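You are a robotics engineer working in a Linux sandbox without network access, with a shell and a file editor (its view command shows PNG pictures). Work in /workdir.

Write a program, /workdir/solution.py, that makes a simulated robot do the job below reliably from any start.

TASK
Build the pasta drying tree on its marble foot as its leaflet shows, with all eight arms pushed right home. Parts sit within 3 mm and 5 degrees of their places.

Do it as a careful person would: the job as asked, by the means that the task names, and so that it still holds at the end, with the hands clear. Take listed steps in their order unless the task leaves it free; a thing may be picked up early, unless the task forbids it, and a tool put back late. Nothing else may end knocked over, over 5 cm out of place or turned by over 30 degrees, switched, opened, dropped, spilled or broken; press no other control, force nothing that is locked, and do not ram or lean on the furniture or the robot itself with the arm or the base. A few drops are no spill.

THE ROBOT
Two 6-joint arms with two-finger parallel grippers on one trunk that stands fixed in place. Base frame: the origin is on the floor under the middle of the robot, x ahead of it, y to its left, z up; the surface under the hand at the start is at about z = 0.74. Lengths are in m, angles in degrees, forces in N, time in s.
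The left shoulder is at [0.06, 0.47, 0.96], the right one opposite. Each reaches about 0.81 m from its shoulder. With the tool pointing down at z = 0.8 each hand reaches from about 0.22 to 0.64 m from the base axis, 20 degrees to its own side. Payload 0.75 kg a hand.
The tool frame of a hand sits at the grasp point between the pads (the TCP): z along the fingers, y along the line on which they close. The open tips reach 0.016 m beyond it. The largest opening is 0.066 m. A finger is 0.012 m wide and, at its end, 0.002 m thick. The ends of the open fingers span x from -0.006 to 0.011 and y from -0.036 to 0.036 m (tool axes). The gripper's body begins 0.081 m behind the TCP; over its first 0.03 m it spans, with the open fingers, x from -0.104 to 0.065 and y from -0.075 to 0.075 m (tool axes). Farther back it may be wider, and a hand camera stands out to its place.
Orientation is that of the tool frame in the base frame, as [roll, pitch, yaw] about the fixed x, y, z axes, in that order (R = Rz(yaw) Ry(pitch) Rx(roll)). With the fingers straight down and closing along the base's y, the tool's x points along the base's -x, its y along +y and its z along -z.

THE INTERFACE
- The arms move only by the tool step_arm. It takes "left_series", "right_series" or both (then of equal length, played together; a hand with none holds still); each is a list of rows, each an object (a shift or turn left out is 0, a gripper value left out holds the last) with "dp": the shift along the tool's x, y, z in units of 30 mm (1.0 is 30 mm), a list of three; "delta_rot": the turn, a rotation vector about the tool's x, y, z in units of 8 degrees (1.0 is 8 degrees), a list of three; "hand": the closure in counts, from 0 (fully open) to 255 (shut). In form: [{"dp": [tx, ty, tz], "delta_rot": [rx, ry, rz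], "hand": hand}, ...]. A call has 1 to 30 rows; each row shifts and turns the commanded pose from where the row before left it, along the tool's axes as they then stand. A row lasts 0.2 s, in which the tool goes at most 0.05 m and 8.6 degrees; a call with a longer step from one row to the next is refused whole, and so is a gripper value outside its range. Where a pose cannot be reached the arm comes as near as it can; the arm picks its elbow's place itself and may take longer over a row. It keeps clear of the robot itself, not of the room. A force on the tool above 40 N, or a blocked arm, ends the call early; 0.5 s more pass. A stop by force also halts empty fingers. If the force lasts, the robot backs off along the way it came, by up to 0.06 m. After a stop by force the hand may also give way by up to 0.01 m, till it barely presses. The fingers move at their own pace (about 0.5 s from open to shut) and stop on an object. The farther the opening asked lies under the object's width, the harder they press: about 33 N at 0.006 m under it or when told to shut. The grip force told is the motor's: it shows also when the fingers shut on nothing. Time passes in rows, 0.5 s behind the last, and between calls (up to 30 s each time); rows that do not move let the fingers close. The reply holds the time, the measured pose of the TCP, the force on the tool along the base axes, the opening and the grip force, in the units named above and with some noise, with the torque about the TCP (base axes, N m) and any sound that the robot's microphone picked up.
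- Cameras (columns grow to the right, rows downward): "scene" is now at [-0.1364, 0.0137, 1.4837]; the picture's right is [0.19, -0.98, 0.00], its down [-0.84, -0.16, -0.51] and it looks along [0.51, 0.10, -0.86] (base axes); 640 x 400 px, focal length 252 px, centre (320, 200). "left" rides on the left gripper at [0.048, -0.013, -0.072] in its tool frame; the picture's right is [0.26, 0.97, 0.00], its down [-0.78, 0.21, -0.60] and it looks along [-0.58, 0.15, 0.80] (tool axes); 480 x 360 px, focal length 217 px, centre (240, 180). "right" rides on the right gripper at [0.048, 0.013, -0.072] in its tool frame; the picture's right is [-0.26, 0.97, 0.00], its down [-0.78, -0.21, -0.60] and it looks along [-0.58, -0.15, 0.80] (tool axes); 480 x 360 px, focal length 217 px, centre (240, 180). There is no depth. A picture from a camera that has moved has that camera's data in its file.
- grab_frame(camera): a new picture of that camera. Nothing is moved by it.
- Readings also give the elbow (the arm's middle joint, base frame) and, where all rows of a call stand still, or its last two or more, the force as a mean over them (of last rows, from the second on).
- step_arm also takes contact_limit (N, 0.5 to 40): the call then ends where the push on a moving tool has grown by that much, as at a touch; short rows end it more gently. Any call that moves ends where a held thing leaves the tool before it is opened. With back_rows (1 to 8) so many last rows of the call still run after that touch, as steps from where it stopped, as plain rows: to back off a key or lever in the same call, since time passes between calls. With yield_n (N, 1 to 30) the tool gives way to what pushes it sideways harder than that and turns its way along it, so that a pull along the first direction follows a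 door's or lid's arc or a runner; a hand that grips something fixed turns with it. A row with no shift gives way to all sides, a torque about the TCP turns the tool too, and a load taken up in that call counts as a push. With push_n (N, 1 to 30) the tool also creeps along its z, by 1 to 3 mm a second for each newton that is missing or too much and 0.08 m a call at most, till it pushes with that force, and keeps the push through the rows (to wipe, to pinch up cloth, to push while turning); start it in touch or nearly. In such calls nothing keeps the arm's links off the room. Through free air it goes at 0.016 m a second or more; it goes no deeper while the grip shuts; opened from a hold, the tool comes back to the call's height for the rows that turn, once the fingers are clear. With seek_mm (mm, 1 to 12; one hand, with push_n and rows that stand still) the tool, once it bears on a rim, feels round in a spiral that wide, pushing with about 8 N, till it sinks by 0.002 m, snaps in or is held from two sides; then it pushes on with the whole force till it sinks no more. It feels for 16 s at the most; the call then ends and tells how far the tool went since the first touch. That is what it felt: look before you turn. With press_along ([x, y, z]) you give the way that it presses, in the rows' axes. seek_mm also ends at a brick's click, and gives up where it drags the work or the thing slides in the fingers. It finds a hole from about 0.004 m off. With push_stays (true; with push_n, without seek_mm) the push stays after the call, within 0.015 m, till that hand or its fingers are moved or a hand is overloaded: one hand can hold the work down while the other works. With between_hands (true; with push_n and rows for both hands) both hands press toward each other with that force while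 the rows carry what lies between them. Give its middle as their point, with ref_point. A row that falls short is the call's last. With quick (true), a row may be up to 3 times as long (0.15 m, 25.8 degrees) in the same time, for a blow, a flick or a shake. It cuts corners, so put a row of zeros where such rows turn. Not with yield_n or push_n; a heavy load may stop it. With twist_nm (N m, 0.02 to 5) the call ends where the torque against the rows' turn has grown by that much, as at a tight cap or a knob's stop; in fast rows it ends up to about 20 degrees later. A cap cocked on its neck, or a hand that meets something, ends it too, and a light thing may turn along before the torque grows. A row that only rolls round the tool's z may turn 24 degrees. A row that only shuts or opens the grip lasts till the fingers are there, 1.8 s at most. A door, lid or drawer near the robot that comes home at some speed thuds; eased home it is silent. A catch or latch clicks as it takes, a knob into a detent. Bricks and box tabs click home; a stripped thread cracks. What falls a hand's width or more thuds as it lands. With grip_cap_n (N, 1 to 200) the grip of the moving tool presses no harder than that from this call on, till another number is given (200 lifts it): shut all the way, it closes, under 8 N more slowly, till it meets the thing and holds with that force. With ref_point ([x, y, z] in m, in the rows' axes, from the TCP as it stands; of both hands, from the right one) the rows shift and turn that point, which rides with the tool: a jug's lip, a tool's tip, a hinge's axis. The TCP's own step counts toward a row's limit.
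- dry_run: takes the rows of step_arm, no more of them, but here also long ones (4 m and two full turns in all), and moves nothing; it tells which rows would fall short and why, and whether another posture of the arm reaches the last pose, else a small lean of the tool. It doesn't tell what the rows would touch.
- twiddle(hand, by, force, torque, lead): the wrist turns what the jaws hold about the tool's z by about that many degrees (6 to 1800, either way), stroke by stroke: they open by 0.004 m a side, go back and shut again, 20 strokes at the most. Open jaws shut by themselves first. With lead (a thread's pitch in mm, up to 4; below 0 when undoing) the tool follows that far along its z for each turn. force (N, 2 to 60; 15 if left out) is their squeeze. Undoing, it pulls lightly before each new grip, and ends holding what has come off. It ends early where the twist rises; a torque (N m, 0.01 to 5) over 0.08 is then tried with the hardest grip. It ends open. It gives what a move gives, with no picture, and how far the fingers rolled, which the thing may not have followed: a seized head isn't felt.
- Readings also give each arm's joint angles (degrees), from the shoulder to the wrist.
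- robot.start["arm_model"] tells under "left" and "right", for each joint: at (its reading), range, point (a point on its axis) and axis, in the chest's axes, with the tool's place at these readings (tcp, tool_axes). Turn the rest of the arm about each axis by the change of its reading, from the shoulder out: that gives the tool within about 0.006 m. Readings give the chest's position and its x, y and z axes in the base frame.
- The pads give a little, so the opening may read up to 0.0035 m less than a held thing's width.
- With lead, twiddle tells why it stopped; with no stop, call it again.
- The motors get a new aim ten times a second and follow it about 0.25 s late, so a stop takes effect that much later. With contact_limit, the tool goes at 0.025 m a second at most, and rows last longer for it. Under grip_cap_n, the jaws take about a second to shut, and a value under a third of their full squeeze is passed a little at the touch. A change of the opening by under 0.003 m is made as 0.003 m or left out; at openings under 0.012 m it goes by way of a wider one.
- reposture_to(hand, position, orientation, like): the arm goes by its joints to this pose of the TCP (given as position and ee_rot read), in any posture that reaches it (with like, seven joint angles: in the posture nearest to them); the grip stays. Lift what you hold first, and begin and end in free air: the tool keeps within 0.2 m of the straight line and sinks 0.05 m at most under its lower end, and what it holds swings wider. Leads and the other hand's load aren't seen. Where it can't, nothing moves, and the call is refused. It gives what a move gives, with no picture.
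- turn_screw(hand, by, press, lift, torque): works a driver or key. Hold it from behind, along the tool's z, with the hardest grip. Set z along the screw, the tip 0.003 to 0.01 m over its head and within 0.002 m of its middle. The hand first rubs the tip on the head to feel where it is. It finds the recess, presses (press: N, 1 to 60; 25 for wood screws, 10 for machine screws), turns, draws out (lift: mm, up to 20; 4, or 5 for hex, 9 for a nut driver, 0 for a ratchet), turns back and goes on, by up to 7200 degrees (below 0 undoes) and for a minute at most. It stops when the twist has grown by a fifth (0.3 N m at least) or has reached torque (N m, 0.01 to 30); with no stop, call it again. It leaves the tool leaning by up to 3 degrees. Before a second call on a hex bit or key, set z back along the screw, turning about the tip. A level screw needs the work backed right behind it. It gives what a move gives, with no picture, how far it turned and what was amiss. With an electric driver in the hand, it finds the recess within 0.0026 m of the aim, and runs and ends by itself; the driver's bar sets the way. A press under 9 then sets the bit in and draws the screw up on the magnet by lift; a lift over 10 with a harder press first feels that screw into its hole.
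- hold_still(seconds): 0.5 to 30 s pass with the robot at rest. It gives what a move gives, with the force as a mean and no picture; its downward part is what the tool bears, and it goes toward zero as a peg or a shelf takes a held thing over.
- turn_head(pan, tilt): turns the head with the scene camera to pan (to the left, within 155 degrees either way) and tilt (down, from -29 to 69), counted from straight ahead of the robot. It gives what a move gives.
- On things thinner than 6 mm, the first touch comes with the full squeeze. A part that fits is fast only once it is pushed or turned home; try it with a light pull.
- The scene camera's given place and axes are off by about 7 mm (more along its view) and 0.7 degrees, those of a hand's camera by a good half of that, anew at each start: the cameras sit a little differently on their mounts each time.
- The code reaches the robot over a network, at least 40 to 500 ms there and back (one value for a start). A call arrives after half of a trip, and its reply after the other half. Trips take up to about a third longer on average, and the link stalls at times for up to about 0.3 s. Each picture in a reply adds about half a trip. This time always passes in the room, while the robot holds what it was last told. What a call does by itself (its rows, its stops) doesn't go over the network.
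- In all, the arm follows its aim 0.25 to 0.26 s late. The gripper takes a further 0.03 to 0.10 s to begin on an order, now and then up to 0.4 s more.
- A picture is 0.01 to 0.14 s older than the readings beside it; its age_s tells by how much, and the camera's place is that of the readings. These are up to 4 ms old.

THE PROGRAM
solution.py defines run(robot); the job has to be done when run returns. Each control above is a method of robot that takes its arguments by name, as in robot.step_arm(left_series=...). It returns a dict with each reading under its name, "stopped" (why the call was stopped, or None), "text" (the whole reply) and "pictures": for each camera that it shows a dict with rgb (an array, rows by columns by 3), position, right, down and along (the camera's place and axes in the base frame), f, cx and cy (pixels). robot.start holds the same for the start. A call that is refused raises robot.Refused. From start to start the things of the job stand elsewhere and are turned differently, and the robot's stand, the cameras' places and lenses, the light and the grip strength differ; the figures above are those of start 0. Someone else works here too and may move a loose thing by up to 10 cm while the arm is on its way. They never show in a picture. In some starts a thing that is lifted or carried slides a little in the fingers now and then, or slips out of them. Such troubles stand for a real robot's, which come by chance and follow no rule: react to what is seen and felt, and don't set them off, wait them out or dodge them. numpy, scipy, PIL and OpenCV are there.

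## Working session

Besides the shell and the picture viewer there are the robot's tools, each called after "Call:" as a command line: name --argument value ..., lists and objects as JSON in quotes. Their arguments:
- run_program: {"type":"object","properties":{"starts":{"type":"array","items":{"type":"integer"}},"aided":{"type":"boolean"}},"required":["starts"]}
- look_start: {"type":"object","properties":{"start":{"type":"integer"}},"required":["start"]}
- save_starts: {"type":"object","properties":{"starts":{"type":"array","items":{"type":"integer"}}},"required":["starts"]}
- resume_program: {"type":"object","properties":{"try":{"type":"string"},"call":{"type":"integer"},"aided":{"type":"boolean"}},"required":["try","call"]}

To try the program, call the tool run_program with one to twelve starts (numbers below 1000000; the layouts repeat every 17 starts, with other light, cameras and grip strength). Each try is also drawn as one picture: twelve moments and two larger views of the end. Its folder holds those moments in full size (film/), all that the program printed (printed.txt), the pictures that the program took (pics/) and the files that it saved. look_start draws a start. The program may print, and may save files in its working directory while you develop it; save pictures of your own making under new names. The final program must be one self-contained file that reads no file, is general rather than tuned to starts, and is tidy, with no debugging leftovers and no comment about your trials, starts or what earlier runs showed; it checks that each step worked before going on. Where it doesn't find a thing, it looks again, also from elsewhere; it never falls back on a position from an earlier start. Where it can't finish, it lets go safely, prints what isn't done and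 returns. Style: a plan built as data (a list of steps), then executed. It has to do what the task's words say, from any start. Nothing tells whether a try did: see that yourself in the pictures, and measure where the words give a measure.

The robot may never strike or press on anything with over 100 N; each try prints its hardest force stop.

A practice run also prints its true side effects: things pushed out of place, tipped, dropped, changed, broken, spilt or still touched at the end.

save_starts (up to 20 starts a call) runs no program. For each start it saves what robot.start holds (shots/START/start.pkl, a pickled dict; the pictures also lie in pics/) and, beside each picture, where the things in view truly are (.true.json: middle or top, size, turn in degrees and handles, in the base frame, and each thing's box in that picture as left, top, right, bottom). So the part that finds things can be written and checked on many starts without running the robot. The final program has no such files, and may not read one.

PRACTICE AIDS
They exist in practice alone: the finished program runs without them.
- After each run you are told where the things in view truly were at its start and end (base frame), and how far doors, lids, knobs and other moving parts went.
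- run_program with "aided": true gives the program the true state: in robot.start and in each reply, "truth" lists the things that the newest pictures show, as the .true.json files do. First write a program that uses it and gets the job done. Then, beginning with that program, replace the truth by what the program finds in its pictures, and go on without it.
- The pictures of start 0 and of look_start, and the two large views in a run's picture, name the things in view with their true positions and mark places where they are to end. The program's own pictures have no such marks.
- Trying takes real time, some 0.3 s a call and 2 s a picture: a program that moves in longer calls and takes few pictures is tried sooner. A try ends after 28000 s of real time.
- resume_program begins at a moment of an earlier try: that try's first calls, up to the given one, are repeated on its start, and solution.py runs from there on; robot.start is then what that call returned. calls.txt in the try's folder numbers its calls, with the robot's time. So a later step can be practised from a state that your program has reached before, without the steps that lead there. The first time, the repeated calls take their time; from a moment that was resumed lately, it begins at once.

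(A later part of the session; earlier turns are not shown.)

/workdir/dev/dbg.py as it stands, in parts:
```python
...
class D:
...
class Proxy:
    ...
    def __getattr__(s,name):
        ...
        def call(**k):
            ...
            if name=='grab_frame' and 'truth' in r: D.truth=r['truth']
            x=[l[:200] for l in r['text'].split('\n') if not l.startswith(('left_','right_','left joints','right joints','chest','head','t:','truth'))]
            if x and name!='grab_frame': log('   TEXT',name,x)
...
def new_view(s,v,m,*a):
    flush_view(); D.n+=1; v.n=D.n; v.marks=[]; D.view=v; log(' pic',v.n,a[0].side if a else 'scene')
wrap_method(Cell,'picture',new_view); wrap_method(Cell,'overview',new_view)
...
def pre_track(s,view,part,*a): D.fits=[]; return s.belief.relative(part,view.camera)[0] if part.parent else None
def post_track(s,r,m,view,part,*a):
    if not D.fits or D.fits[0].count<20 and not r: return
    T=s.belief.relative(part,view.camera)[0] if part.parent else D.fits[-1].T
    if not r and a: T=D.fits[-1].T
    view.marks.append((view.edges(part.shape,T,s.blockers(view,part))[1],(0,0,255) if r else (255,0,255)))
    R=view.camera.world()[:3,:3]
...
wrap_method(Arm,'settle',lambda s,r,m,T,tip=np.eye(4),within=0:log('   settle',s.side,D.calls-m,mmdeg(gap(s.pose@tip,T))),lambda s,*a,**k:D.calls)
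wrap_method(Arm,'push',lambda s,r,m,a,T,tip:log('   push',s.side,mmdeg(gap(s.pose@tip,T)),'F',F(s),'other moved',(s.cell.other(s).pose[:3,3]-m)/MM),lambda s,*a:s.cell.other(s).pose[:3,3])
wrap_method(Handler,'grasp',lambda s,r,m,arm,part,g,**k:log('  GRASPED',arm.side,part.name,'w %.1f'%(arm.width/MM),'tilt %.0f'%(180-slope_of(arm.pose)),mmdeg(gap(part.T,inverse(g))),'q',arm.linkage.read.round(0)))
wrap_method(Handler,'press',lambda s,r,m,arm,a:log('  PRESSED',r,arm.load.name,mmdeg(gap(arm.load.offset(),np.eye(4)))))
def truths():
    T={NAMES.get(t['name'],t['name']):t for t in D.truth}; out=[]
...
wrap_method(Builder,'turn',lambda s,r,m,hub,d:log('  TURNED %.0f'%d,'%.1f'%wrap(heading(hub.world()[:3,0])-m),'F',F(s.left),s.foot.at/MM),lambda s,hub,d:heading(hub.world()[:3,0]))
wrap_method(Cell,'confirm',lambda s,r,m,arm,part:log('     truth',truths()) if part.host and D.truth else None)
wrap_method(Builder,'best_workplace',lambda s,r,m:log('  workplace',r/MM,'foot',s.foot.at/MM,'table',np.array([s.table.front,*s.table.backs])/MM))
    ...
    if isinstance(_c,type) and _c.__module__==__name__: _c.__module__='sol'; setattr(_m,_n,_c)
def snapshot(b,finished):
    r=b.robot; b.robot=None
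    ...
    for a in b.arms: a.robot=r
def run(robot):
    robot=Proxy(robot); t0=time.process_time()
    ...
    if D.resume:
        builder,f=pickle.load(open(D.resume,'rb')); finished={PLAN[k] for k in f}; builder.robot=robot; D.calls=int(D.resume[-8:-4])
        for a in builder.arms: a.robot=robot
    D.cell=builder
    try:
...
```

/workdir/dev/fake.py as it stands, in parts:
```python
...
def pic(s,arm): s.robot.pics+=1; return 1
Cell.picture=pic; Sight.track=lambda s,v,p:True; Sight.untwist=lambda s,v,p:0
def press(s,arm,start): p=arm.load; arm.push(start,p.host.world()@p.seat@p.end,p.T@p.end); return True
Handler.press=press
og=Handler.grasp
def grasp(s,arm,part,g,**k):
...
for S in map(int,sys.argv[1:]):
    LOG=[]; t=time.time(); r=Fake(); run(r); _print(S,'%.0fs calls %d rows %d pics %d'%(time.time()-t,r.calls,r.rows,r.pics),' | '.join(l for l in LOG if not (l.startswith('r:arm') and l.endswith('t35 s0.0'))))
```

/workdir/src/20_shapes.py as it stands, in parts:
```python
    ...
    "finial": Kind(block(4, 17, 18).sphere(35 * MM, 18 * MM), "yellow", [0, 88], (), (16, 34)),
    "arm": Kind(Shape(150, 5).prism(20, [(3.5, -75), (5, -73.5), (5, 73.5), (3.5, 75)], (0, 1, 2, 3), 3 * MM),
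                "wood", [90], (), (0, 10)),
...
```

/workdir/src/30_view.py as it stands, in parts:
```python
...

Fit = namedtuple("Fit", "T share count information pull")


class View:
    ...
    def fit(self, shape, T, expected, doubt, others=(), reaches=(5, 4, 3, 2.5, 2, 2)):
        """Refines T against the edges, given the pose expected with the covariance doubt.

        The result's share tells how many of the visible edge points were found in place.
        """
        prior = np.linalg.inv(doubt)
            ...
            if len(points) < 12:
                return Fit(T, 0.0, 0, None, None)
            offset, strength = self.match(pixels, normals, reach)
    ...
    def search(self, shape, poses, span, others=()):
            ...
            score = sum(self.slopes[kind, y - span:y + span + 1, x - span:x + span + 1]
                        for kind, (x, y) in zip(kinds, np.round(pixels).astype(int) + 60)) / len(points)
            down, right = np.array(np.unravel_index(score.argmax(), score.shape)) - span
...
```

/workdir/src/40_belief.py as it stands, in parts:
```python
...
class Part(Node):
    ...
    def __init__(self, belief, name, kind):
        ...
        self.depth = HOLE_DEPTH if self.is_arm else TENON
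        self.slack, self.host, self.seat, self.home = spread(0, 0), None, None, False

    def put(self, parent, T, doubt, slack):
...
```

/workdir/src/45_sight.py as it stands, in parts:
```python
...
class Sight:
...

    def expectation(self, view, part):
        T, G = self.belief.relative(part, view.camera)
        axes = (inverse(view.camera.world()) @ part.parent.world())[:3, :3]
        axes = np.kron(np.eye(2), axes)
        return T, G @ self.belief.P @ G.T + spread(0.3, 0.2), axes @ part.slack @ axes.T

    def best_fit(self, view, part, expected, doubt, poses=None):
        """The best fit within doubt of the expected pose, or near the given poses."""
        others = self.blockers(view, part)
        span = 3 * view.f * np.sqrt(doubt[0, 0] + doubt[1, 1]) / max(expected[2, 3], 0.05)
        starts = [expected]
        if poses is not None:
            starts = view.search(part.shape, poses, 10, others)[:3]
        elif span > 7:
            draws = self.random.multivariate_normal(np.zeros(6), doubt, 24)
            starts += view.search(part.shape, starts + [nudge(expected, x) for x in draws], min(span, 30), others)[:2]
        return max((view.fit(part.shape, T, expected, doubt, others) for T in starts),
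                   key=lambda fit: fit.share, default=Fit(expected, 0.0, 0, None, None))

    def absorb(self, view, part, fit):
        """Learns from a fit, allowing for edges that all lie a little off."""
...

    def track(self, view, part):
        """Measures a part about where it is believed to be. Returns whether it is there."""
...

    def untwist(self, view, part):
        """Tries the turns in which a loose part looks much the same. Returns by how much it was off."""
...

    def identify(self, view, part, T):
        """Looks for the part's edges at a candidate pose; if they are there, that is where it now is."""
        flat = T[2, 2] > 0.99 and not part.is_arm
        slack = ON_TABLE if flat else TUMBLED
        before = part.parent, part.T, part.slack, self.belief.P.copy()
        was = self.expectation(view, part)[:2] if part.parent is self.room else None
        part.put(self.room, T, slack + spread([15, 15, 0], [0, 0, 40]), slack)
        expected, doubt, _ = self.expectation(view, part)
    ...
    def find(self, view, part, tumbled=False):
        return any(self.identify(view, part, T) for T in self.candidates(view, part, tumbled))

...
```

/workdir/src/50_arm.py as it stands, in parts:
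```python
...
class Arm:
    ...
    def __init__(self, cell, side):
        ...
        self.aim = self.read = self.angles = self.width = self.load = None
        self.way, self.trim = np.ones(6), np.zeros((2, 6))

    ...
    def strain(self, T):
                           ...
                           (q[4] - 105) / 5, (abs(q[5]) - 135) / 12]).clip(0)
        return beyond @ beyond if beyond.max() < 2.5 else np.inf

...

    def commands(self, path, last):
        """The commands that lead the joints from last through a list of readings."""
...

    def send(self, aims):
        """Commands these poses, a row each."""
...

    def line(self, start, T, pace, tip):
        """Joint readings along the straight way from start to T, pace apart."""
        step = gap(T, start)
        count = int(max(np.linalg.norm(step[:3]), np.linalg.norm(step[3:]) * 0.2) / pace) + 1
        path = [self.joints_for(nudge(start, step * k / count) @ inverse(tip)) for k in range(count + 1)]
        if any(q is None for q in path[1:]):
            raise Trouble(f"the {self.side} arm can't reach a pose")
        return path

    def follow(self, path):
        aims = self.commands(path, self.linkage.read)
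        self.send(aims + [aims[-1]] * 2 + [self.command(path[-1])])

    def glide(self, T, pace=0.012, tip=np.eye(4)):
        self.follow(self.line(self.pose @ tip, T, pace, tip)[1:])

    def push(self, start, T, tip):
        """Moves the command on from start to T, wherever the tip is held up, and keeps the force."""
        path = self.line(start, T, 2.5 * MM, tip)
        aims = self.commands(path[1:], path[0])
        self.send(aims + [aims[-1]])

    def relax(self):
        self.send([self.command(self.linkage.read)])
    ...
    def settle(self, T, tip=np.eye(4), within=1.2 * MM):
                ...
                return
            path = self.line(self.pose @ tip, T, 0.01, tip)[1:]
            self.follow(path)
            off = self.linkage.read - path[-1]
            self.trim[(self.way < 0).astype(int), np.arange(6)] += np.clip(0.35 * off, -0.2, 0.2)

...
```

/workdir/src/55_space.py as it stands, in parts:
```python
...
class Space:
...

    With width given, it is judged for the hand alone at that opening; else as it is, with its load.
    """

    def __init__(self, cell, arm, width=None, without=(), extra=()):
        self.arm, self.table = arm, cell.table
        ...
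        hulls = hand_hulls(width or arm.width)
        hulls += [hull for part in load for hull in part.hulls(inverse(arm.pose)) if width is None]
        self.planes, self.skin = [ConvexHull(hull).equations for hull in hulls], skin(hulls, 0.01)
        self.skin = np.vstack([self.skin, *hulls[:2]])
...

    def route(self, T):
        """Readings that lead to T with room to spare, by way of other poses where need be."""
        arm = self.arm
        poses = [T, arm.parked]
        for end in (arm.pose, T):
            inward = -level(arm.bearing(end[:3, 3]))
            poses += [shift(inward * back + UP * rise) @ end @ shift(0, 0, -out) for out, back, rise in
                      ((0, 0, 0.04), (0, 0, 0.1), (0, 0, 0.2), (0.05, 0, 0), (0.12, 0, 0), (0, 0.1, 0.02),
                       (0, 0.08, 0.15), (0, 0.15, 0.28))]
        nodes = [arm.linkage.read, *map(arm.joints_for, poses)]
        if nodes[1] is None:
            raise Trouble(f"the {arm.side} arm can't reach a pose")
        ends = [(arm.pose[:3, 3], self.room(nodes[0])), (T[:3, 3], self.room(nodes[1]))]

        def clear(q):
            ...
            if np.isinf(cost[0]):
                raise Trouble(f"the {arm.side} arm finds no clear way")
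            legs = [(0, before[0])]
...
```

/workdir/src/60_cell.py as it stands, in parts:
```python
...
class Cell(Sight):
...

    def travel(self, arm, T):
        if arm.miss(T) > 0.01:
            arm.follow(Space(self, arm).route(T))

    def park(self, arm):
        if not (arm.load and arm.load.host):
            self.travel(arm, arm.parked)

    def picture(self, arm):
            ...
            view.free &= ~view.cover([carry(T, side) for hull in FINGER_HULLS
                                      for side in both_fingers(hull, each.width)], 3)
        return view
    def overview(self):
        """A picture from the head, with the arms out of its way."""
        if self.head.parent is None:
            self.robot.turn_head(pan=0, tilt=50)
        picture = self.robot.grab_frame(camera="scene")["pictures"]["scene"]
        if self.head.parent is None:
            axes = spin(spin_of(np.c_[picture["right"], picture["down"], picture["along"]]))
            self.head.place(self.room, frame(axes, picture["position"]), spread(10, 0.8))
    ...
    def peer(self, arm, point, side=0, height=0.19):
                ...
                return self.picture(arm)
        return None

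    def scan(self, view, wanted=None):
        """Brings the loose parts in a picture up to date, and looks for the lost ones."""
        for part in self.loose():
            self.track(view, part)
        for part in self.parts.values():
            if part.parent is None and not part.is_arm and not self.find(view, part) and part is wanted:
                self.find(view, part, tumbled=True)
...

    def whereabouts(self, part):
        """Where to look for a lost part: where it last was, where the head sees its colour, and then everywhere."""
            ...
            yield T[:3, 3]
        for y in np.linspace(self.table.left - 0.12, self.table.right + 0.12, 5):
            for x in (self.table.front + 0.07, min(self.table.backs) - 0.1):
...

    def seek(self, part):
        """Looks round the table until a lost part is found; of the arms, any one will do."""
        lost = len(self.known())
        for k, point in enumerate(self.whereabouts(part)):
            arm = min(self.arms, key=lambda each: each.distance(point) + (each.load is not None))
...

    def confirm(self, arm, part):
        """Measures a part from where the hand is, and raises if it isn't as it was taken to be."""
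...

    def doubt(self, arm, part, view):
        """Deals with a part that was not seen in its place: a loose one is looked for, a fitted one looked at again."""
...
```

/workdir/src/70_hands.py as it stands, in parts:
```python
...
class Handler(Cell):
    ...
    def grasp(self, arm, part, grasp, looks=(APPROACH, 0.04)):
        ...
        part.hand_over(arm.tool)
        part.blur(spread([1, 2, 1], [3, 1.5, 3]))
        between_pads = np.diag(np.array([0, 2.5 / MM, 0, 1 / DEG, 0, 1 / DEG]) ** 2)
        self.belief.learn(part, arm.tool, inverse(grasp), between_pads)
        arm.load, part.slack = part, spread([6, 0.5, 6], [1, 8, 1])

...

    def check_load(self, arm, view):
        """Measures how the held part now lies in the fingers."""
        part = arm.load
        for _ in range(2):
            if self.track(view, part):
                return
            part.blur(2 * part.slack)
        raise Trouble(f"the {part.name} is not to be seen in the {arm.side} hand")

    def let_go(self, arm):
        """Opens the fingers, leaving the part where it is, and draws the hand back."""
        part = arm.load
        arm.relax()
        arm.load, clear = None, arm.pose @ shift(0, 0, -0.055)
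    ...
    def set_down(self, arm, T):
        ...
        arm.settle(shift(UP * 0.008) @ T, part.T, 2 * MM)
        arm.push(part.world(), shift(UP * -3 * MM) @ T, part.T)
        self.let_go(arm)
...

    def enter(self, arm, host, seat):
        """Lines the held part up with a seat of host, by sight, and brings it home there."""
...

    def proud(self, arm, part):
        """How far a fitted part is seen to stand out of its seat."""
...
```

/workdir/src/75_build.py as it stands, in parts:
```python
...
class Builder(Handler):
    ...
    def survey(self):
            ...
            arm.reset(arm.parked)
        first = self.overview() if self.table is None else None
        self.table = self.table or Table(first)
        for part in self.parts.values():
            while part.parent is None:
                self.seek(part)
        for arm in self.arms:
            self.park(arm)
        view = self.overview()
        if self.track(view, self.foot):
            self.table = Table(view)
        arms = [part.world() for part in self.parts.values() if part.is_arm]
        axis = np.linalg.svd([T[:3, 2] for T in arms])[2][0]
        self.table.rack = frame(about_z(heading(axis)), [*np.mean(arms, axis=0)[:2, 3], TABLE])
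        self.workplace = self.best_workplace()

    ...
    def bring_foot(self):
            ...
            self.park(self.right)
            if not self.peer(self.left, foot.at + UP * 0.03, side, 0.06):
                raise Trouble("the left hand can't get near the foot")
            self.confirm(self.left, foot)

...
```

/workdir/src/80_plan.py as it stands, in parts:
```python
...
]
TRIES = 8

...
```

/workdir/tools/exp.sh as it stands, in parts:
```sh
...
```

View /tmp/m.png

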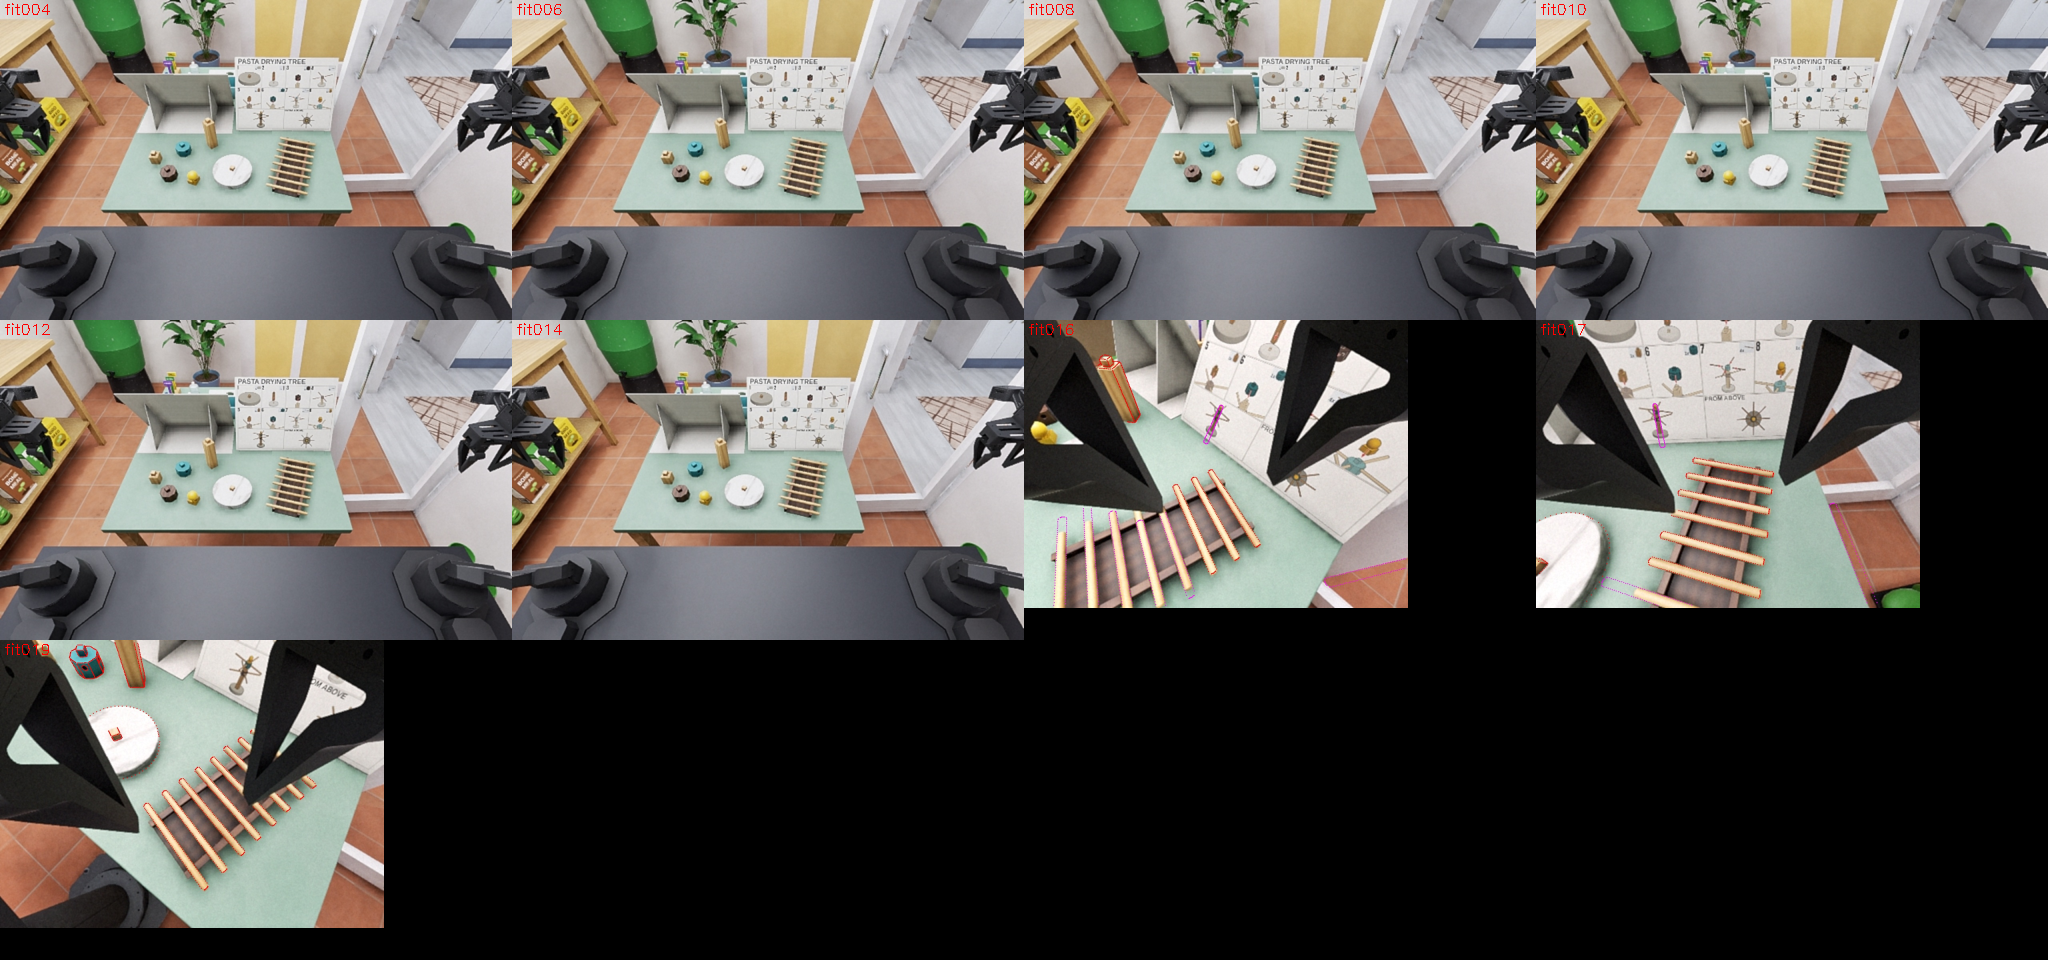

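```bash
cd /workdir; cat > /tmp/ed.py <<'E'
def sub(p,a,b,n=1):
    p='/workdir/'+p; s=open(p).read()
    assert s.count(a)>=1,(p,a)
    assert n==0 or s.count(a)==n,(p,a,s.count(a))
    open(p,'w').write(s.replace(a,b))
def between(p,a,b,new):
    p='/workdir/'+p; s=open(p).read()
    assert s.count(a)==1,(p,a,s.count(a)); i=s.index(a); j=s.index(b,i) if b else len(s)
    open(p,'w').write(s[:i]+new+s[j:])
E
cp /tmp/ed.py tools/ed.py; python - <<'E'
exec(open('/workdir/tools/ed.py').read())
sub('src/20_shapes.py','(0, 1, 2, 3), 3 * MM),','(0, 1, 2, 3)),')
# view
sub('src/30_view.py','for kind, (x, y) in zip(kinds, np.round(pixels).astype(int) + 60)) / len(points)','for kind, (x, y) in zip(kinds, np.round(pixels).astype(int) + 60)) / (len(points) + 15)')
sub('src/30_view.py','''Fit = namedtuple("Fit", "T share count information pull")
''','''class Fit(namedtuple("Fit", "T share count information pull", defaults=(0.0, 0, None, None))):
    """A pose laid over a picture: of count visible edge points, this share was found in place."""

    @property
    def merit(self):
        return self.count * (self.share - 0.4)
''')
sub('src/30_view.py','return Fit(T, 0.0, 0, None, None)','return Fit(T)')
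sub('src/30_view.py','''        """Refines T against the edges, given the pose expected with the covariance doubt.

        The result's share tells how many of the visible edge points were found in place.
        """''','''        """Refines T against the edges, given the pose expected with the covariance doubt."""''')
# belief
sub('src/40_belief.py','''        self.slack, self.host, self.seat, self.home = spread(0, 0), None, None, False
''','''        self.slack, self.host, self.seat, self.home, self.misses = spread(0, 0), None, None, False, 0

    @property
    def tip(self):
        return self.T @ self.end

    def in_pads(self, mm, degrees):
        """The covariance of its pose in the hand, for these deviations about the finger pads."""
        lever = spatial(np.eye(3), PAD[:3, 3] - self.T[:3, 3])
        return lever @ spread(mm, degrees) @ lever.T
''')
# sight
between('src/45_sight.py','    def expectation(','    def absorb(','''    def expectation(self, view, part):
        """The part's pose in the camera's frame, its doubt, and the map from the axes of the part's parent."""
        T, G = self.belief.relative(part, view.camera)
        axes = (inverse(view.camera.world()) @ part.parent.world())[:3, :3]
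        return T, G @ self.belief.P @ G.T + spread(0.3, 0.2), np.kron(np.eye(2), axes)

    def best_fit(self, view, part, expected, doubt, poses=None):
        """The best fit within doubt of the expected pose, or near the given poses."""
        others = self.blockers(view, part)
        span = 3 * view.f * np.sqrt(doubt[0, 0] + doubt[1, 1]) / max(expected[2, 3], 0.05)
        starts = [expected]
        if poses is not None:
            starts = view.search(part.shape, poses, 10, others)[:4]
        elif span > 7:
            draws = self.random.multivariate_normal(np.zeros(6), doubt, 24)
            starts += view.search(part.shape, starts + [nudge(expected, x) for x in draws], min(span, 30), others)[:2]
        return max((view.fit(part.shape, T, expected, doubt, others) for T in starts),
                   key=lambda fit: fit.merit, default=Fit(expected))

''')
between('src/45_sight.py','    def track(','    def untwist(','''    def track(self, view, part, slack=None, poses=None):
        """Measures a part about where it is believed to be, or within its slack. Returns whether it is there."""
        slack = part.slack if slack is None else slack
        expected, doubt, axes = self.expectation(view, part)
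        fit = self.best_fit(view, part, expected, doubt)
        fits = fit.count >= 16 and fit.share >= 0.55 and self.plausible(fit.T, expected, doubt)
        if poses or fit.count >= 16 and (not fits or fit.share < 0.8):
            doubt = doubt + axes @ slack @ axes.T
            wider = self.best_fit(view, part, expected, doubt, poses)
            if (wider.share >= 0.6 and wider.merit > (1.1 * fit.merit + 4 if fits else 0.15 * fit.count + 4)
                    and self.plausible(wider.T, expected, doubt)):
                part.blur(slack)
                fit, fits = wider, True
        if fits:
            self.absorb(view, part, fit)
        return fits

    def vanished(self, view, part):
        """Whether a loose part's place is in plain view and shows nothing of its colour."""
        T = inverse(view.camera.world()) @ part.world()
        shown = len(view.edges(part.shape, T, self.blockers(view, part))[0])
        if np.linalg.norm(T[:3, 3]) > 0.3 or shown < 0.7 * len(part.shape.outline(inverse(T)[:3, 3])[0]):
            return False
        body = view.cover([carry(T, hull) for hull in part.shape.hulls]) & view.free
        return view.colour(part.kind.colour, self.table.spots(0.01, 0.01))[body].mean() < 0.1

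''')
sub('src/45_sight.py','''        flat = T[2, 2] > 0.99 and not part.is_arm
        slack = ON_TABLE if flat else TUMBLED
''','''        flat = T[2, 2] > 0.99 and not part.is_arm
        slack = ON_TABLE if flat else TUMBLED
''')
sub('src/45_sight.py','''        part.put(self.room, T, slack + spread([15, 15, 0], [0, 0, 40]), slack)''','''        resting = ON_TABLE if flat or part.is_arm and not tumbled else TUMBLED
        part.put(self.room, T, resting + spread([15, 15, 0], [0, 0, 40]), slack)''')
sub('src/45_sight.py','def identify(self, view, part, T):','def identify(self, view, part, T, tumbled=False):')
sub('src/45_sight.py','return any(self.identify(view, part, T) for T in','return any(self.identify(view, part, T, tumbled) for T in')
# arm
between('src/50_arm.py','    def commands(','    def send(','''    def commands(self, path):
        """The commands that lead the joints through a list of readings."""
        aims, last, self.way = [], self.linkage.read, np.zeros(6)
        for q in path:
            moves = abs(q - last) > 0.03
            self.way, last = np.where(moves, np.sign(q - last), self.way), np.where(moves, q, last)
            aims.append(self.command(q, self.way))
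        return aims

''')
between('src/50_arm.py','    def line(','    def relax(','''    def line(self, start, T, pace, tip):
        """Joint readings along the straight way from start to T, pace apart."""
        step = gap(T, start)
        count = int(max(np.linalg.norm(step[:3]), np.linalg.norm(step[3:]) * 0.2) / pace) + 1
        path = [self.joints_for(nudge(start, step * (k + 1) / count) @ inverse(tip)) for k in range(count)]
        if any(q is None for q in path):
            raise Trouble(f"the {self.side} arm can't reach a pose")
        return path

    def follow(self, path):
        aims = self.commands(path)
        self.send(aims + [aims[-1]] * 2 + [self.command(path[-1])])

    def glide(self, T, pace=0.012, tip=np.eye(4)):
        self.follow(self.line(self.pose @ tip, T, pace, tip))

    def push(self, poses, tip):
        """Moves the command on through these poses, wherever the tip is held up, and keeps the force."""
        aims = self.commands([q for a, b in zip(poses, poses[1:]) for q in self.line(a, b, 2.5 * MM, tip)])
        self.send(aims + [aims[-1]])

''')
sub('src/50_arm.py','path = self.line(self.pose @ tip, T, 0.01, tip)[1:]','path = self.line(self.pose @ tip, T, 0.01, tip)')
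sub('src/50_arm.py','''            off = self.linkage.read - path[-1]
''','''            off = (self.linkage.read - path[-1]) * abs(self.way)
''')
sub('src/50_arm.py','return beyond @ beyond if beyond.max() < 2.5 else np.inf','return beyond @ beyond + (abs(q[3]) + abs(q[5])) / 250 if beyond.max() < 2.5 else np.inf')
sub('src/50_arm.py','self.way, self.trim = np.ones(6), np.zeros((2, 6))','self.way, self.trim = np.zeros(6), np.zeros((2, 6))')
# space
sub('src/55_space.py','''    With width given, it is judged for the hand alone at that opening; else as it is, with its load.
''','''    With width given, it is judged for the hand alone at that opening; else as it is, with its load, which may
    have slid down by sag.
''')
sub('src/55_space.py','without=(), extra=()):','without=(), extra=(), sag=0.0):')
sub('src/55_space.py','''        hulls += [hull for part in load for hull in part.hulls(inverse(arm.pose)) if width is None]
''','''        hulls += [np.vstack([hull, hull - sag * arm.pose[2, :3]])
                  for part in load for hull in part.hulls(inverse(arm.pose)) if width is None]
''')
between('src/55_space.py','    def route(','        ends = ','''    def route(self, T):
        """Readings that lead to T with room to spare, by way of other poses where need be; None if none do."""
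        arm = self.arm
        poses = [T, arm.parked]
        for end in (arm.pose, T):
            axes = about_z(arm.bearing(end[:3, 3]))
            poses += [end @ shift(0, 0, -out) for out in (0.05, 0.12)]
            poses += [shift(axes @ way) @ end for way in
                      ((0, 0, 0.04), (0, 0, 0.1), (0, 0, 0.2), (-0.1, 0, 0.02), (-0.08, 0, 0.15), (-0.15, 0, 0.28),
                       (-0.04, 0.08, 0.03), (-0.04, -0.08, 0.03), (-0.18, 0, 0.05), (-0.2, 0, 0.2))]
        nodes = [arm.linkage.read, *map(arm.joints_for, poses)]
        if nodes[1] is None:
            return None
''')
sub('src/55_space.py','''                raise Trouble(f"the {arm.side} arm finds no clear way")''','''                return None''')
# cell
between('src/60_cell.py','    def travel(','    def park(','''    def travel(self, arm, T):
        if arm.miss(T) > 0.01:
            path = arm.load and Space(self, arm, sag=0.025).route(T) or Space(self, arm).route(T)
            if not path:
                raise Trouble(f"the {arm.side} arm finds no clear way")
            arm.follow(path)

''')
sub('src/60_cell.py','for side in both_fingers(hull, each.width)], 3)','for side in both_fingers(hull, each.width)], 2)')
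sub('src/60_cell.py','''        for part in self.loose():
            self.track(view, part)
''','''        for part in self.loose():
            if not self.track(view, part) and self.vanished(view, part):
                self.mislay(part)
''')
between('src/60_cell.py','    def whereabouts(','        for y in np.linspace','''    def whereabouts(self, part, overview):
        """Where to look for a lost part: where it last was, where the head sees its colour, and then everywhere."""
        if part.at[2] > 0:
            yield np.r_[part.at[:2], TABLE]
        for T in self.candidates(overview or self.overview(), part, part.at[2] > 0):
            yield T[:3, 3]
''')
sub('src/60_cell.py','def seek(self, part):','def seek(self, part, overview=None):')
sub('src/60_cell.py','enumerate(self.whereabouts(part))','enumerate(self.whereabouts(part, overview))')
sub('src/60_cell.py','''        if self.head.parent is None:
            self.robot.turn_head(pan=0, tilt=50)
''','''        if self.head.parent is None:
            self.robot.turn_head(pan=0, tilt=50)
        for arm in self.arms if self.table else ():
            self.park(arm)
''')
between('src/60_cell.py','    def confirm(','    def doubt(','''    def confirm(self, arm, part, view=None):
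        """Measures a part from where the hand is, and raises if it or its neighbours aren't as they were taken to be."""
        view = view or self.picture(arm)
        if not self.track(view, part):
            self.doubt(arm, part, view)
        if part.host:
            self.track(view, part.host)
        elif self.untwist(view, part) > 15:
            raise Trouble(f"the {part.name} is turned another way")
        for other in self.loose():
            if other is not part and not other.is_arm and self.vanished(view, other):
                self.mislay(other)
                self.scan(view, other)
                raise Trouble(f"the {other.name} is no longer where it was")

''')
# hands
sub('src/70_hands.py','''        part.blur(spread([1, 2, 1], [3, 1.5, 3]))''','''        part.blur(part.in_pads([1, 2, 1], [3, 1.5, 3]))''')
sub('src/70_hands.py','arm.load, part.slack = part, spread([6, 0.5, 6], [1, 8, 1])','arm.load, part.slack = part, part.in_pads([3, 0.5, 3], [1, 4, 1])')
between('src/70_hands.py','    def check_load(','    def let_go(','''    def check_load(self, arm, view):
        """Measures how the held part now lies in the fingers, in which it may have slid and swung."""
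        part = arm.load
        part.blur(part.in_pads([0.3, 0.1, 0.3], [0.1, 0.4, 0.1]))
        for sinking in ((0,), (-8, 8, 16)):
            poses = [inverse(arm.camera.T) @ PAD @ frame(about_y(swing), (0, 0, sunk * MM)) @ inverse(PAD) @ part.T
                     @ shift(0, 0, slide * MM)
                     for sunk, swing, slide in product(sinking, range(-25, 26, 5), range(-44, 21, 4))]
            if self.track(view, part, part.in_pads([12, 0.5, 12], [1, 10, 1]), poses):
                return
        raise Trouble(f"the {part.name} is not to be seen in the {arm.side} hand")

''')
sub('src/70_hands.py','arm.push(part.world(), shift(UP * -3 * MM) @ T, part.T)','arm.push([part.world(), shift(UP * -3 * MM) @ T], part.T)')
between('src/70_hands.py','    def enter(','    def proud(','''    def take_aim(self, arm, host):
        """Measures the held part and its host in one picture."""
        view = self.picture(arm)
        self.check_load(arm, view)
        if not self.track(view, host):
            self.doubt(arm, host, view)
        if host is not self.foot:
            self.track(view, self.foot)

    def enter(self, arm, host, seat):
        """Lines the held part up with a seat of host, by sight, and brings it home there."""
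        part, holder = arm.load, self.other(arm)
        rise = 0.02 * (holder.load is host)

        def goal(out, above=0.0):
            return shift(UP * above) @ host.world() @ seat @ shift(0, 0, part.depth + out) @ part.end

        self.travel(arm, goal(0.035, rise) @ inverse(part.tip))
        self.take_aim(arm, host)
        if rise:  # the holding hand's camera sees the tip from the side while it is over the hole
            arm.settle(goal(6 * MM, rise), part.tip, 3 * MM)
            view = self.picture(holder)
            self.check_load(holder, view)
            part.blur(part.in_pads([0.7, 0.1, 0.7], [0.1, 0.7, 0.1]))
            self.track(view, part, spread(0, 0))
        for _ in range(3):
            arm.settle(goal(8 * MM), part.tip, 2 * MM)
            self.take_aim(arm, host)
            if arm.miss(goal(8 * MM), part.tip) < 3.5 * MM:
                break
        aside = shift(level(137 * part.misses) * min(part.misses, 3) * 0.8 * MM)
        arm.settle(goal(3.5 * MM) @ aside, part.tip, MM)
        part.host, part.seat = host, seat
        self.press(arm, aside)

    def press(self, arm, aside=np.eye(4)):
        """Pushes the held part along its fit, rocking it where it sticks, until it is felt to stop at its seat."""
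        part = arm.load
        seat, goal = part.host.world() @ part.seat, part.world() @ part.end

        def out():
            return part.offset()[2, 3]

        for aim in (part.depth - 6 * MM, part.depth - 12 * MM, -4 * MM, -7.5 * MM, -11 * MM):
            if aim < out() - 2 * MM:
                start, goal = goal, seat @ shift(0, 0, aim) @ part.end @ aside
                arm.push([start, goal], part.tip)
                if out() > aim + 3 * MM:
                    arm.push([goal, *(goal @ shift(level(45 * k) * 2.2 * MM) for k in range(9)), goal], part.tip)
                if out() > aim + 3 * MM:
                    break
                aside = np.eye(4)
        if abs(out()) > 5 * MM:
            back = part.depth + 8 * MM - out()
            part.host, part.misses = None, part.misses + 1
            arm.relax()
            arm.glide(part.world() @ shift(0, 0, back), 0.004, part.T)
            raise Trouble(f"the {part.name} does not go into its fit")

''')
# build
sub('src/75_build.py','''        first = self.overview() if self.table is None else None
        self.table = self.table or Table(first)
        for part in self.parts.values():
            while part.parent is None:
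                self.seek(part)
        for arm in self.arms:
            self.park(arm)
        view = self.overview()
        if self.track(view, self.foot):
''','''        view = self.overview()
        self.table = self.table or Table(view)
        for part in self.parts.values():
            while part.parent is None:
                self.seek(part, view)
        if self.track(view, self.foot):
''')
sub('src/75_build.py','''            if not self.peer(self.left, foot.at + UP * 0.03, side, 0.06):
                raise Trouble("the left hand can't get near the foot")
            self.confirm(self.left, foot)''','''            self.confirm(self.left, foot, self.peer(self.left, foot.at + UP * 0.03, side, 0.06))''')
sub('src/75_build.py','self.press(arm, part.world() @ part.end)','self.press(arm)')
sub('src/80_plan.py','TRIES = 8','TRIES = 10')
E
```

```text
(no output)
```

```bash
cd /workdir; python - <<'E'
exec(open('/workdir/tools/ed.py').read())
sub('src/70_hands.py','''                    break
                aside = np.eye(4)
''','''                    break
''')
sub('dev/dbg.py',"""'head','t:','truth'))]""","""'head','t:','truth')) and 'stops so far' not in l]""")
sub('dev/dbg.py',"v.marks=[]; D.view=v; log(","v.marks=[]; D.view=v; dump((s,v.rgb,v.f,v.centre,v.free,v.camera),'pic%03d.pkl'%D.n); log(")
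sub('dev/dbg.py',"""def post_track(s,r,m,view,part,*a):
    if not D.fits or D.fits[0].count<20 and not r: return
""","""def post_track(s,r,m,view,part,*a):
    a=a and np.shape(a[0])==(4,4)
    if not D.fits or D.fits[0].count<5 and not r: return
    if a and not r and D.fits[0].share<0.6: return
""")
between('dev/dbg.py',"wrap_method(Arm,'push'","wrap_method(Handler,'grasp'","""def post_push(s,r,m,poses,tip):
    q=s.joints_for(poses[-1]@inverse(tip)); p=s.load
    log('   push' if len(poses)<3 else '   rock',s.side,mmdeg(gap(s.pose@tip,poses[-1])),'F',F(s),'other',(s.cell.other(s).pose[:3,3]-m)/MM,'dq10',np.round(10*(s.linkage.read-q)).astype(int),s.way.astype(int),'off',p.offset()[:3,3]/MM if p.host else '')
wrap_method(Arm,'push',post_push,lambda s,*a:s.cell.other(s).pose[:3,3])
""")
between('dev/dbg.py',"wrap_method(Handler,'press'","def truths","""wrap_method(Handler,'press',lambda s,r,m,arm,*a:log('  PRESSED',arm.load.name,mmdeg(gap(arm.load.offset(),np.eye(4)))))
""")
sub('dev/dbg.py',"wrap_method(Cell,'confirm',lambda s,r,m,arm,part:","wrap_method(Cell,'confirm',lambda s,r,m,arm,part,*a:")
between('dev/dbg.py',"def snapshot(","def run(","""import gzip
class Pk(pickle.Pickler):
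    def persistent_id(s,o):
        if isinstance(o,Proxy): return 'robot'
        for n,k in KINDS.items():
            if o is k: return 'kind:'+n
            if o is k.shape: return 'shape:'+n
def dump(o,f):
    with gzip.open(f,'wb',1) as h: Pk(h).dump(o)
def load(f,robot=None):
    class U(pickle.Unpickler):
        def persistent_load(s,i): return robot if i=='robot' else KINDS[i[5:]] if i[0]=='k' else KINDS[i[6:]].shape
    return U(gzip.open(f) if open(f,'rb').read(2)==b'\\x1f\\x8b' else open(f,'rb')).load()
def snapshot(b,finished): dump((b,[s.words for s in finished]),'state%04d.pkl'%D.calls)
""")
sub('dev/dbg.py',"""builder,f=pickle.load(open(D.resume,'rb')); finished={PLAN[k] for k in f}; builder.robot=robot; D.calls=int(D.resume[-8:-4])
        for a in builder.arms: a.robot=robot
""","""builder,f=load(D.resume,robot); finished={s for k,s in enumerate(PLAN) if s.words in f or k in f}; builder.robot=robot; D.calls=int(D.resume[-8:-4])
        for a in builder.arms: a.robot=robot
        for p in builder.parts.values(): p.kind=KINDS['arm' if p.is_arm else p.name]; p.shape=p.kind.shape; p.__dict__.setdefault('misses',0)
""")
between('dev/fake.py',"def press(","og=Handler","""def press(s,arm,*a): p=arm.load; arm.push([p.world()@p.end,p.host.world()@p.seat@p.end],p.tip)
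Handler.press=press; Handler.check_load=lambda *a:None; Sight.vanished=lambda *a:False
""")
sub('dev/fake.py',"Sight.track=lambda s,v,p:True","Sight.track=lambda *a:True")
sub('dev/fake.py',"l.endswith('t35 s0.0')","l[-8:-1]=='t35 s0.'")
E
cat >> dev/load.py <<'E'
import gzip
def load(f,robot=None):
    class U(pickle.Unpickler):
        def persistent_load(s,i): return robot if i=='robot' else KINDS[i[5:]] if i[0]=='k' else KINDS[i[6:]].shape
    return U(gzip.open(f)).load()
def view_of(run,n):
    b,rgb,f,c,free,cam=load(glob.glob(f'/workdir/runs/{run:03d}_*' if isinstance(run,int) else f'/workdir/runs/{run}')[0]+f'/pic{n:03d}.pkl')
    v=View(dict(rgb=rgb,f=f,cx=c[0]+.5,cy=c[1]+.5),cam); v.free=free
    return b,v
E
(time python dev/fake.py 15 2) 2>&1 | cut -c1-900 & (python dev/fake.py 12 9 2>&1 | cut -c1-900); wait
```

```text
15 5s calls 168 rows 1527 pics 49 foot [479. -98.] W [380. -30.] | l:teal hub t35 s0.4 | r:foot t25 s0.2 | l:column t35 s0.5 | l:dark hub t25 s0.7 | r:arm 1 t25 s0.7 | r:arm 2 t25 s0.7 | l:spacer t35 s0.7 | 
   !! trouble (put the spacer on the dark hub): the left arm finds no clear way
 | 
   !! trouble (put the spacer on the dark hub): the left arm finds no clear way
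 | 
   !! trouble (put the spacer on the dark hub): the left arm finds no clear way
 | 
   !! trouble (put the spacer on the dark hub): the left arm finds no clear way
 | 
   !! trouble (put the spacer on the dark hub): the left arm finds no clear way
 | 
   !! trouble (put the spacer on the dark hub): the left arm finds no clear way
 | 
   !! trouble (put the spacer on the dark hub): the left arm finds no clear way
 | 
   !! trouble (put the spacer on the dark hub): the left arm finds no clear way
 | 
   !! trouble (put the spacer on the dark hub): the left arm finds no clear way
 | 
   !! trouble (put the spacer on the dark hub): the left arm finds no clear way
 | 
   !! the left arm finds no clear way
 | 
   !! the left arm finds no clear way
 | 
   !! not done: put the spacer on the dark hub
 | 
   !! not done: put the teal hub on the spacer
 | 
   !! not done: push arm 1 of 4 home in the teal hub
 | 
   !! not done: push arm 2 of 4 home in the teal hub
 | 
   !! not done: push arm 3 of 4 home in the teal hub
 | 
   !! not done: push arm 4 of 4 home in the teal hub
 | 
   !! not done: square up the tree under the teal hub
 | 
   !! not done: put the finial on the teal hub

2 6s calls 295 rows 2642 pics 89 foot [437.  84.] W [437.  84.] | l:finial t25 s0.6 | l:column t35 s0.4 | l:dark hub t35 s0.8 | r:arm 1 t25 s3.5 | r:arm 2 t25 s2.0 | r:arm 3 t25 s0.9 | r:arm 4 t25 s0.4 | l:spacer t25 s0.6 | l:teal hub t35 s0.6 | r:arm 8 t25 s0.4 | l:finial t25 s0.7

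real	0m11.469s
user	0m11.537s
sys	0m0.092s
12 10s calls 376 rows 3367 pics 111 foot [ 461. -118.] W [340. -60.] | l:dark hub t25 s0.4 | l:spacer t25 s0.6 | l:teal hub t35 s0.4 | l:finial t25 s0.5 | l:teal hub t35 s0.7 | l:finial t5 s0.2 | r:foot t35 s0.6 | l:column t35 s0.7 | l:dark hub t25 s0.7 | r:arm 1 t25 s1.9 | r:arm 2 t25 s1.0 | r:arm 3 t25 s0.7 | r:arm 4 t25 s0.7 | l:spacer t35 s0.6 | l:teal hub t35 s0.7 | r:arm 8 t25 s0.6 | l:finial t35 s0.8
9 5s calls 324 rows 2954 pics 95 foot [ 528. -201.] W [410. -10.] | l:column t55 s2.0 | l:teal hub t15 s0.1 | r:foot t25 s0.4 | l:column t25 s0.3 | l:dark hub t25 s0.2 | r:arm 1 t25 s0.7 | r:arm 2 t25 s0.7 | l:spacer t35 s0.7 | l:teal hub t35 s1.5 | r:arm 8 t25 s0.6 | l:finial t35 s5.9
```

```bash
cd /workdir; cat > /tmp/d15.py <<'E'
import sys; sys.argv=['x']
exec(open('/workdir/dev/fake.py').read())
S=15; LOG=[]
ot=Cell.travel
def tr(s,arm,T):
    try: ot(s,arm,T)
    except Trouble:
        sp=Space(s,arm)
        _print('at',arm.pose[:3,3]/MM,'az',heading(arm.pose[:3,2]),'q',arm.linkage.read,'room',sp.room(arm.linkage.read)/MM,'goal',T[:3,3]/MM,arm.joints_for(T),sp.room(arm.joints_for(T))/MM)
        for p in s.known(): _print(p.name,p.at/MM)
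        axes=about_z(arm.bearing(arm.pose[:3,3]))
        for w in ((0, 0, 0.04), (0, 0, 0.1), (0, 0, 0.2), (-0.1, 0, 0.02), (-0.08, 0, 0.15), (-0.15, 0, 0.28),(-0.04, 0.08, 0.03), (-0.04, -0.08, 0.03), (-0.18, 0, 0.05), (-0.2, 0, 0.2)):
            _print(w,sp.room(arm.joints_for(shift(axes@w)@arm.pose))/MM)
        sys.exit()
Cell.travel=tr
run(Fake())
E
python /tmp/d15.py
```

```text
at [609.5  71.9 802. ] az -41.999709469073444 q [-34.6  57.   53.9  -7.7  34.2  12.5] room 0.6065787486623508 goal [ 412.9   -8.9 1014. ] [-62.3  34.2  55.1  28.5  69.9 -56.8] 35.00000000000001
foot [419.7  -9.6 739.9]
column [419.8  -9.7 765.9]
dark hub [420.   -9.9 895.9]
spacer [615.  67. 770.]
teal hub [488.3 259.5 739.7]
finial [384. 221. 740.]
arm 1 [466.3 -76.4 920.7]
arm 2 [486.5  36.4 920.9]
arm 3 [373.7  56.5 921.1]
arm 4 [353.6 -56.3 921. ]
arm 5 [ 498.2 -337.7  761. ]
arm 6 [ 532.5 -331.   761. ]
arm 7 [ 566.9 -324.3  761. ]
arm 8 [ 601.2 -317.6  761. ]
(0, 0, 0.04) -8.048607405435254
(0, 0, 0.1) 0.4943445795359508
(0, 0, 0.2) 15.991163605620251
(-0.1, 0, 0.02) 33.47038392457893
(-0.08, 0, 0.15) 10.132540347121466
(-0.15, 0, 0.28) 40.0
(-0.04, 0.08, 0.03) -9.149921307044284
(-0.04, -0.08, 0.03) -6.258697133796765
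(-0.18, 0, 0.05) 40.0
(-0.2, 0, 0.2) 40.0
```

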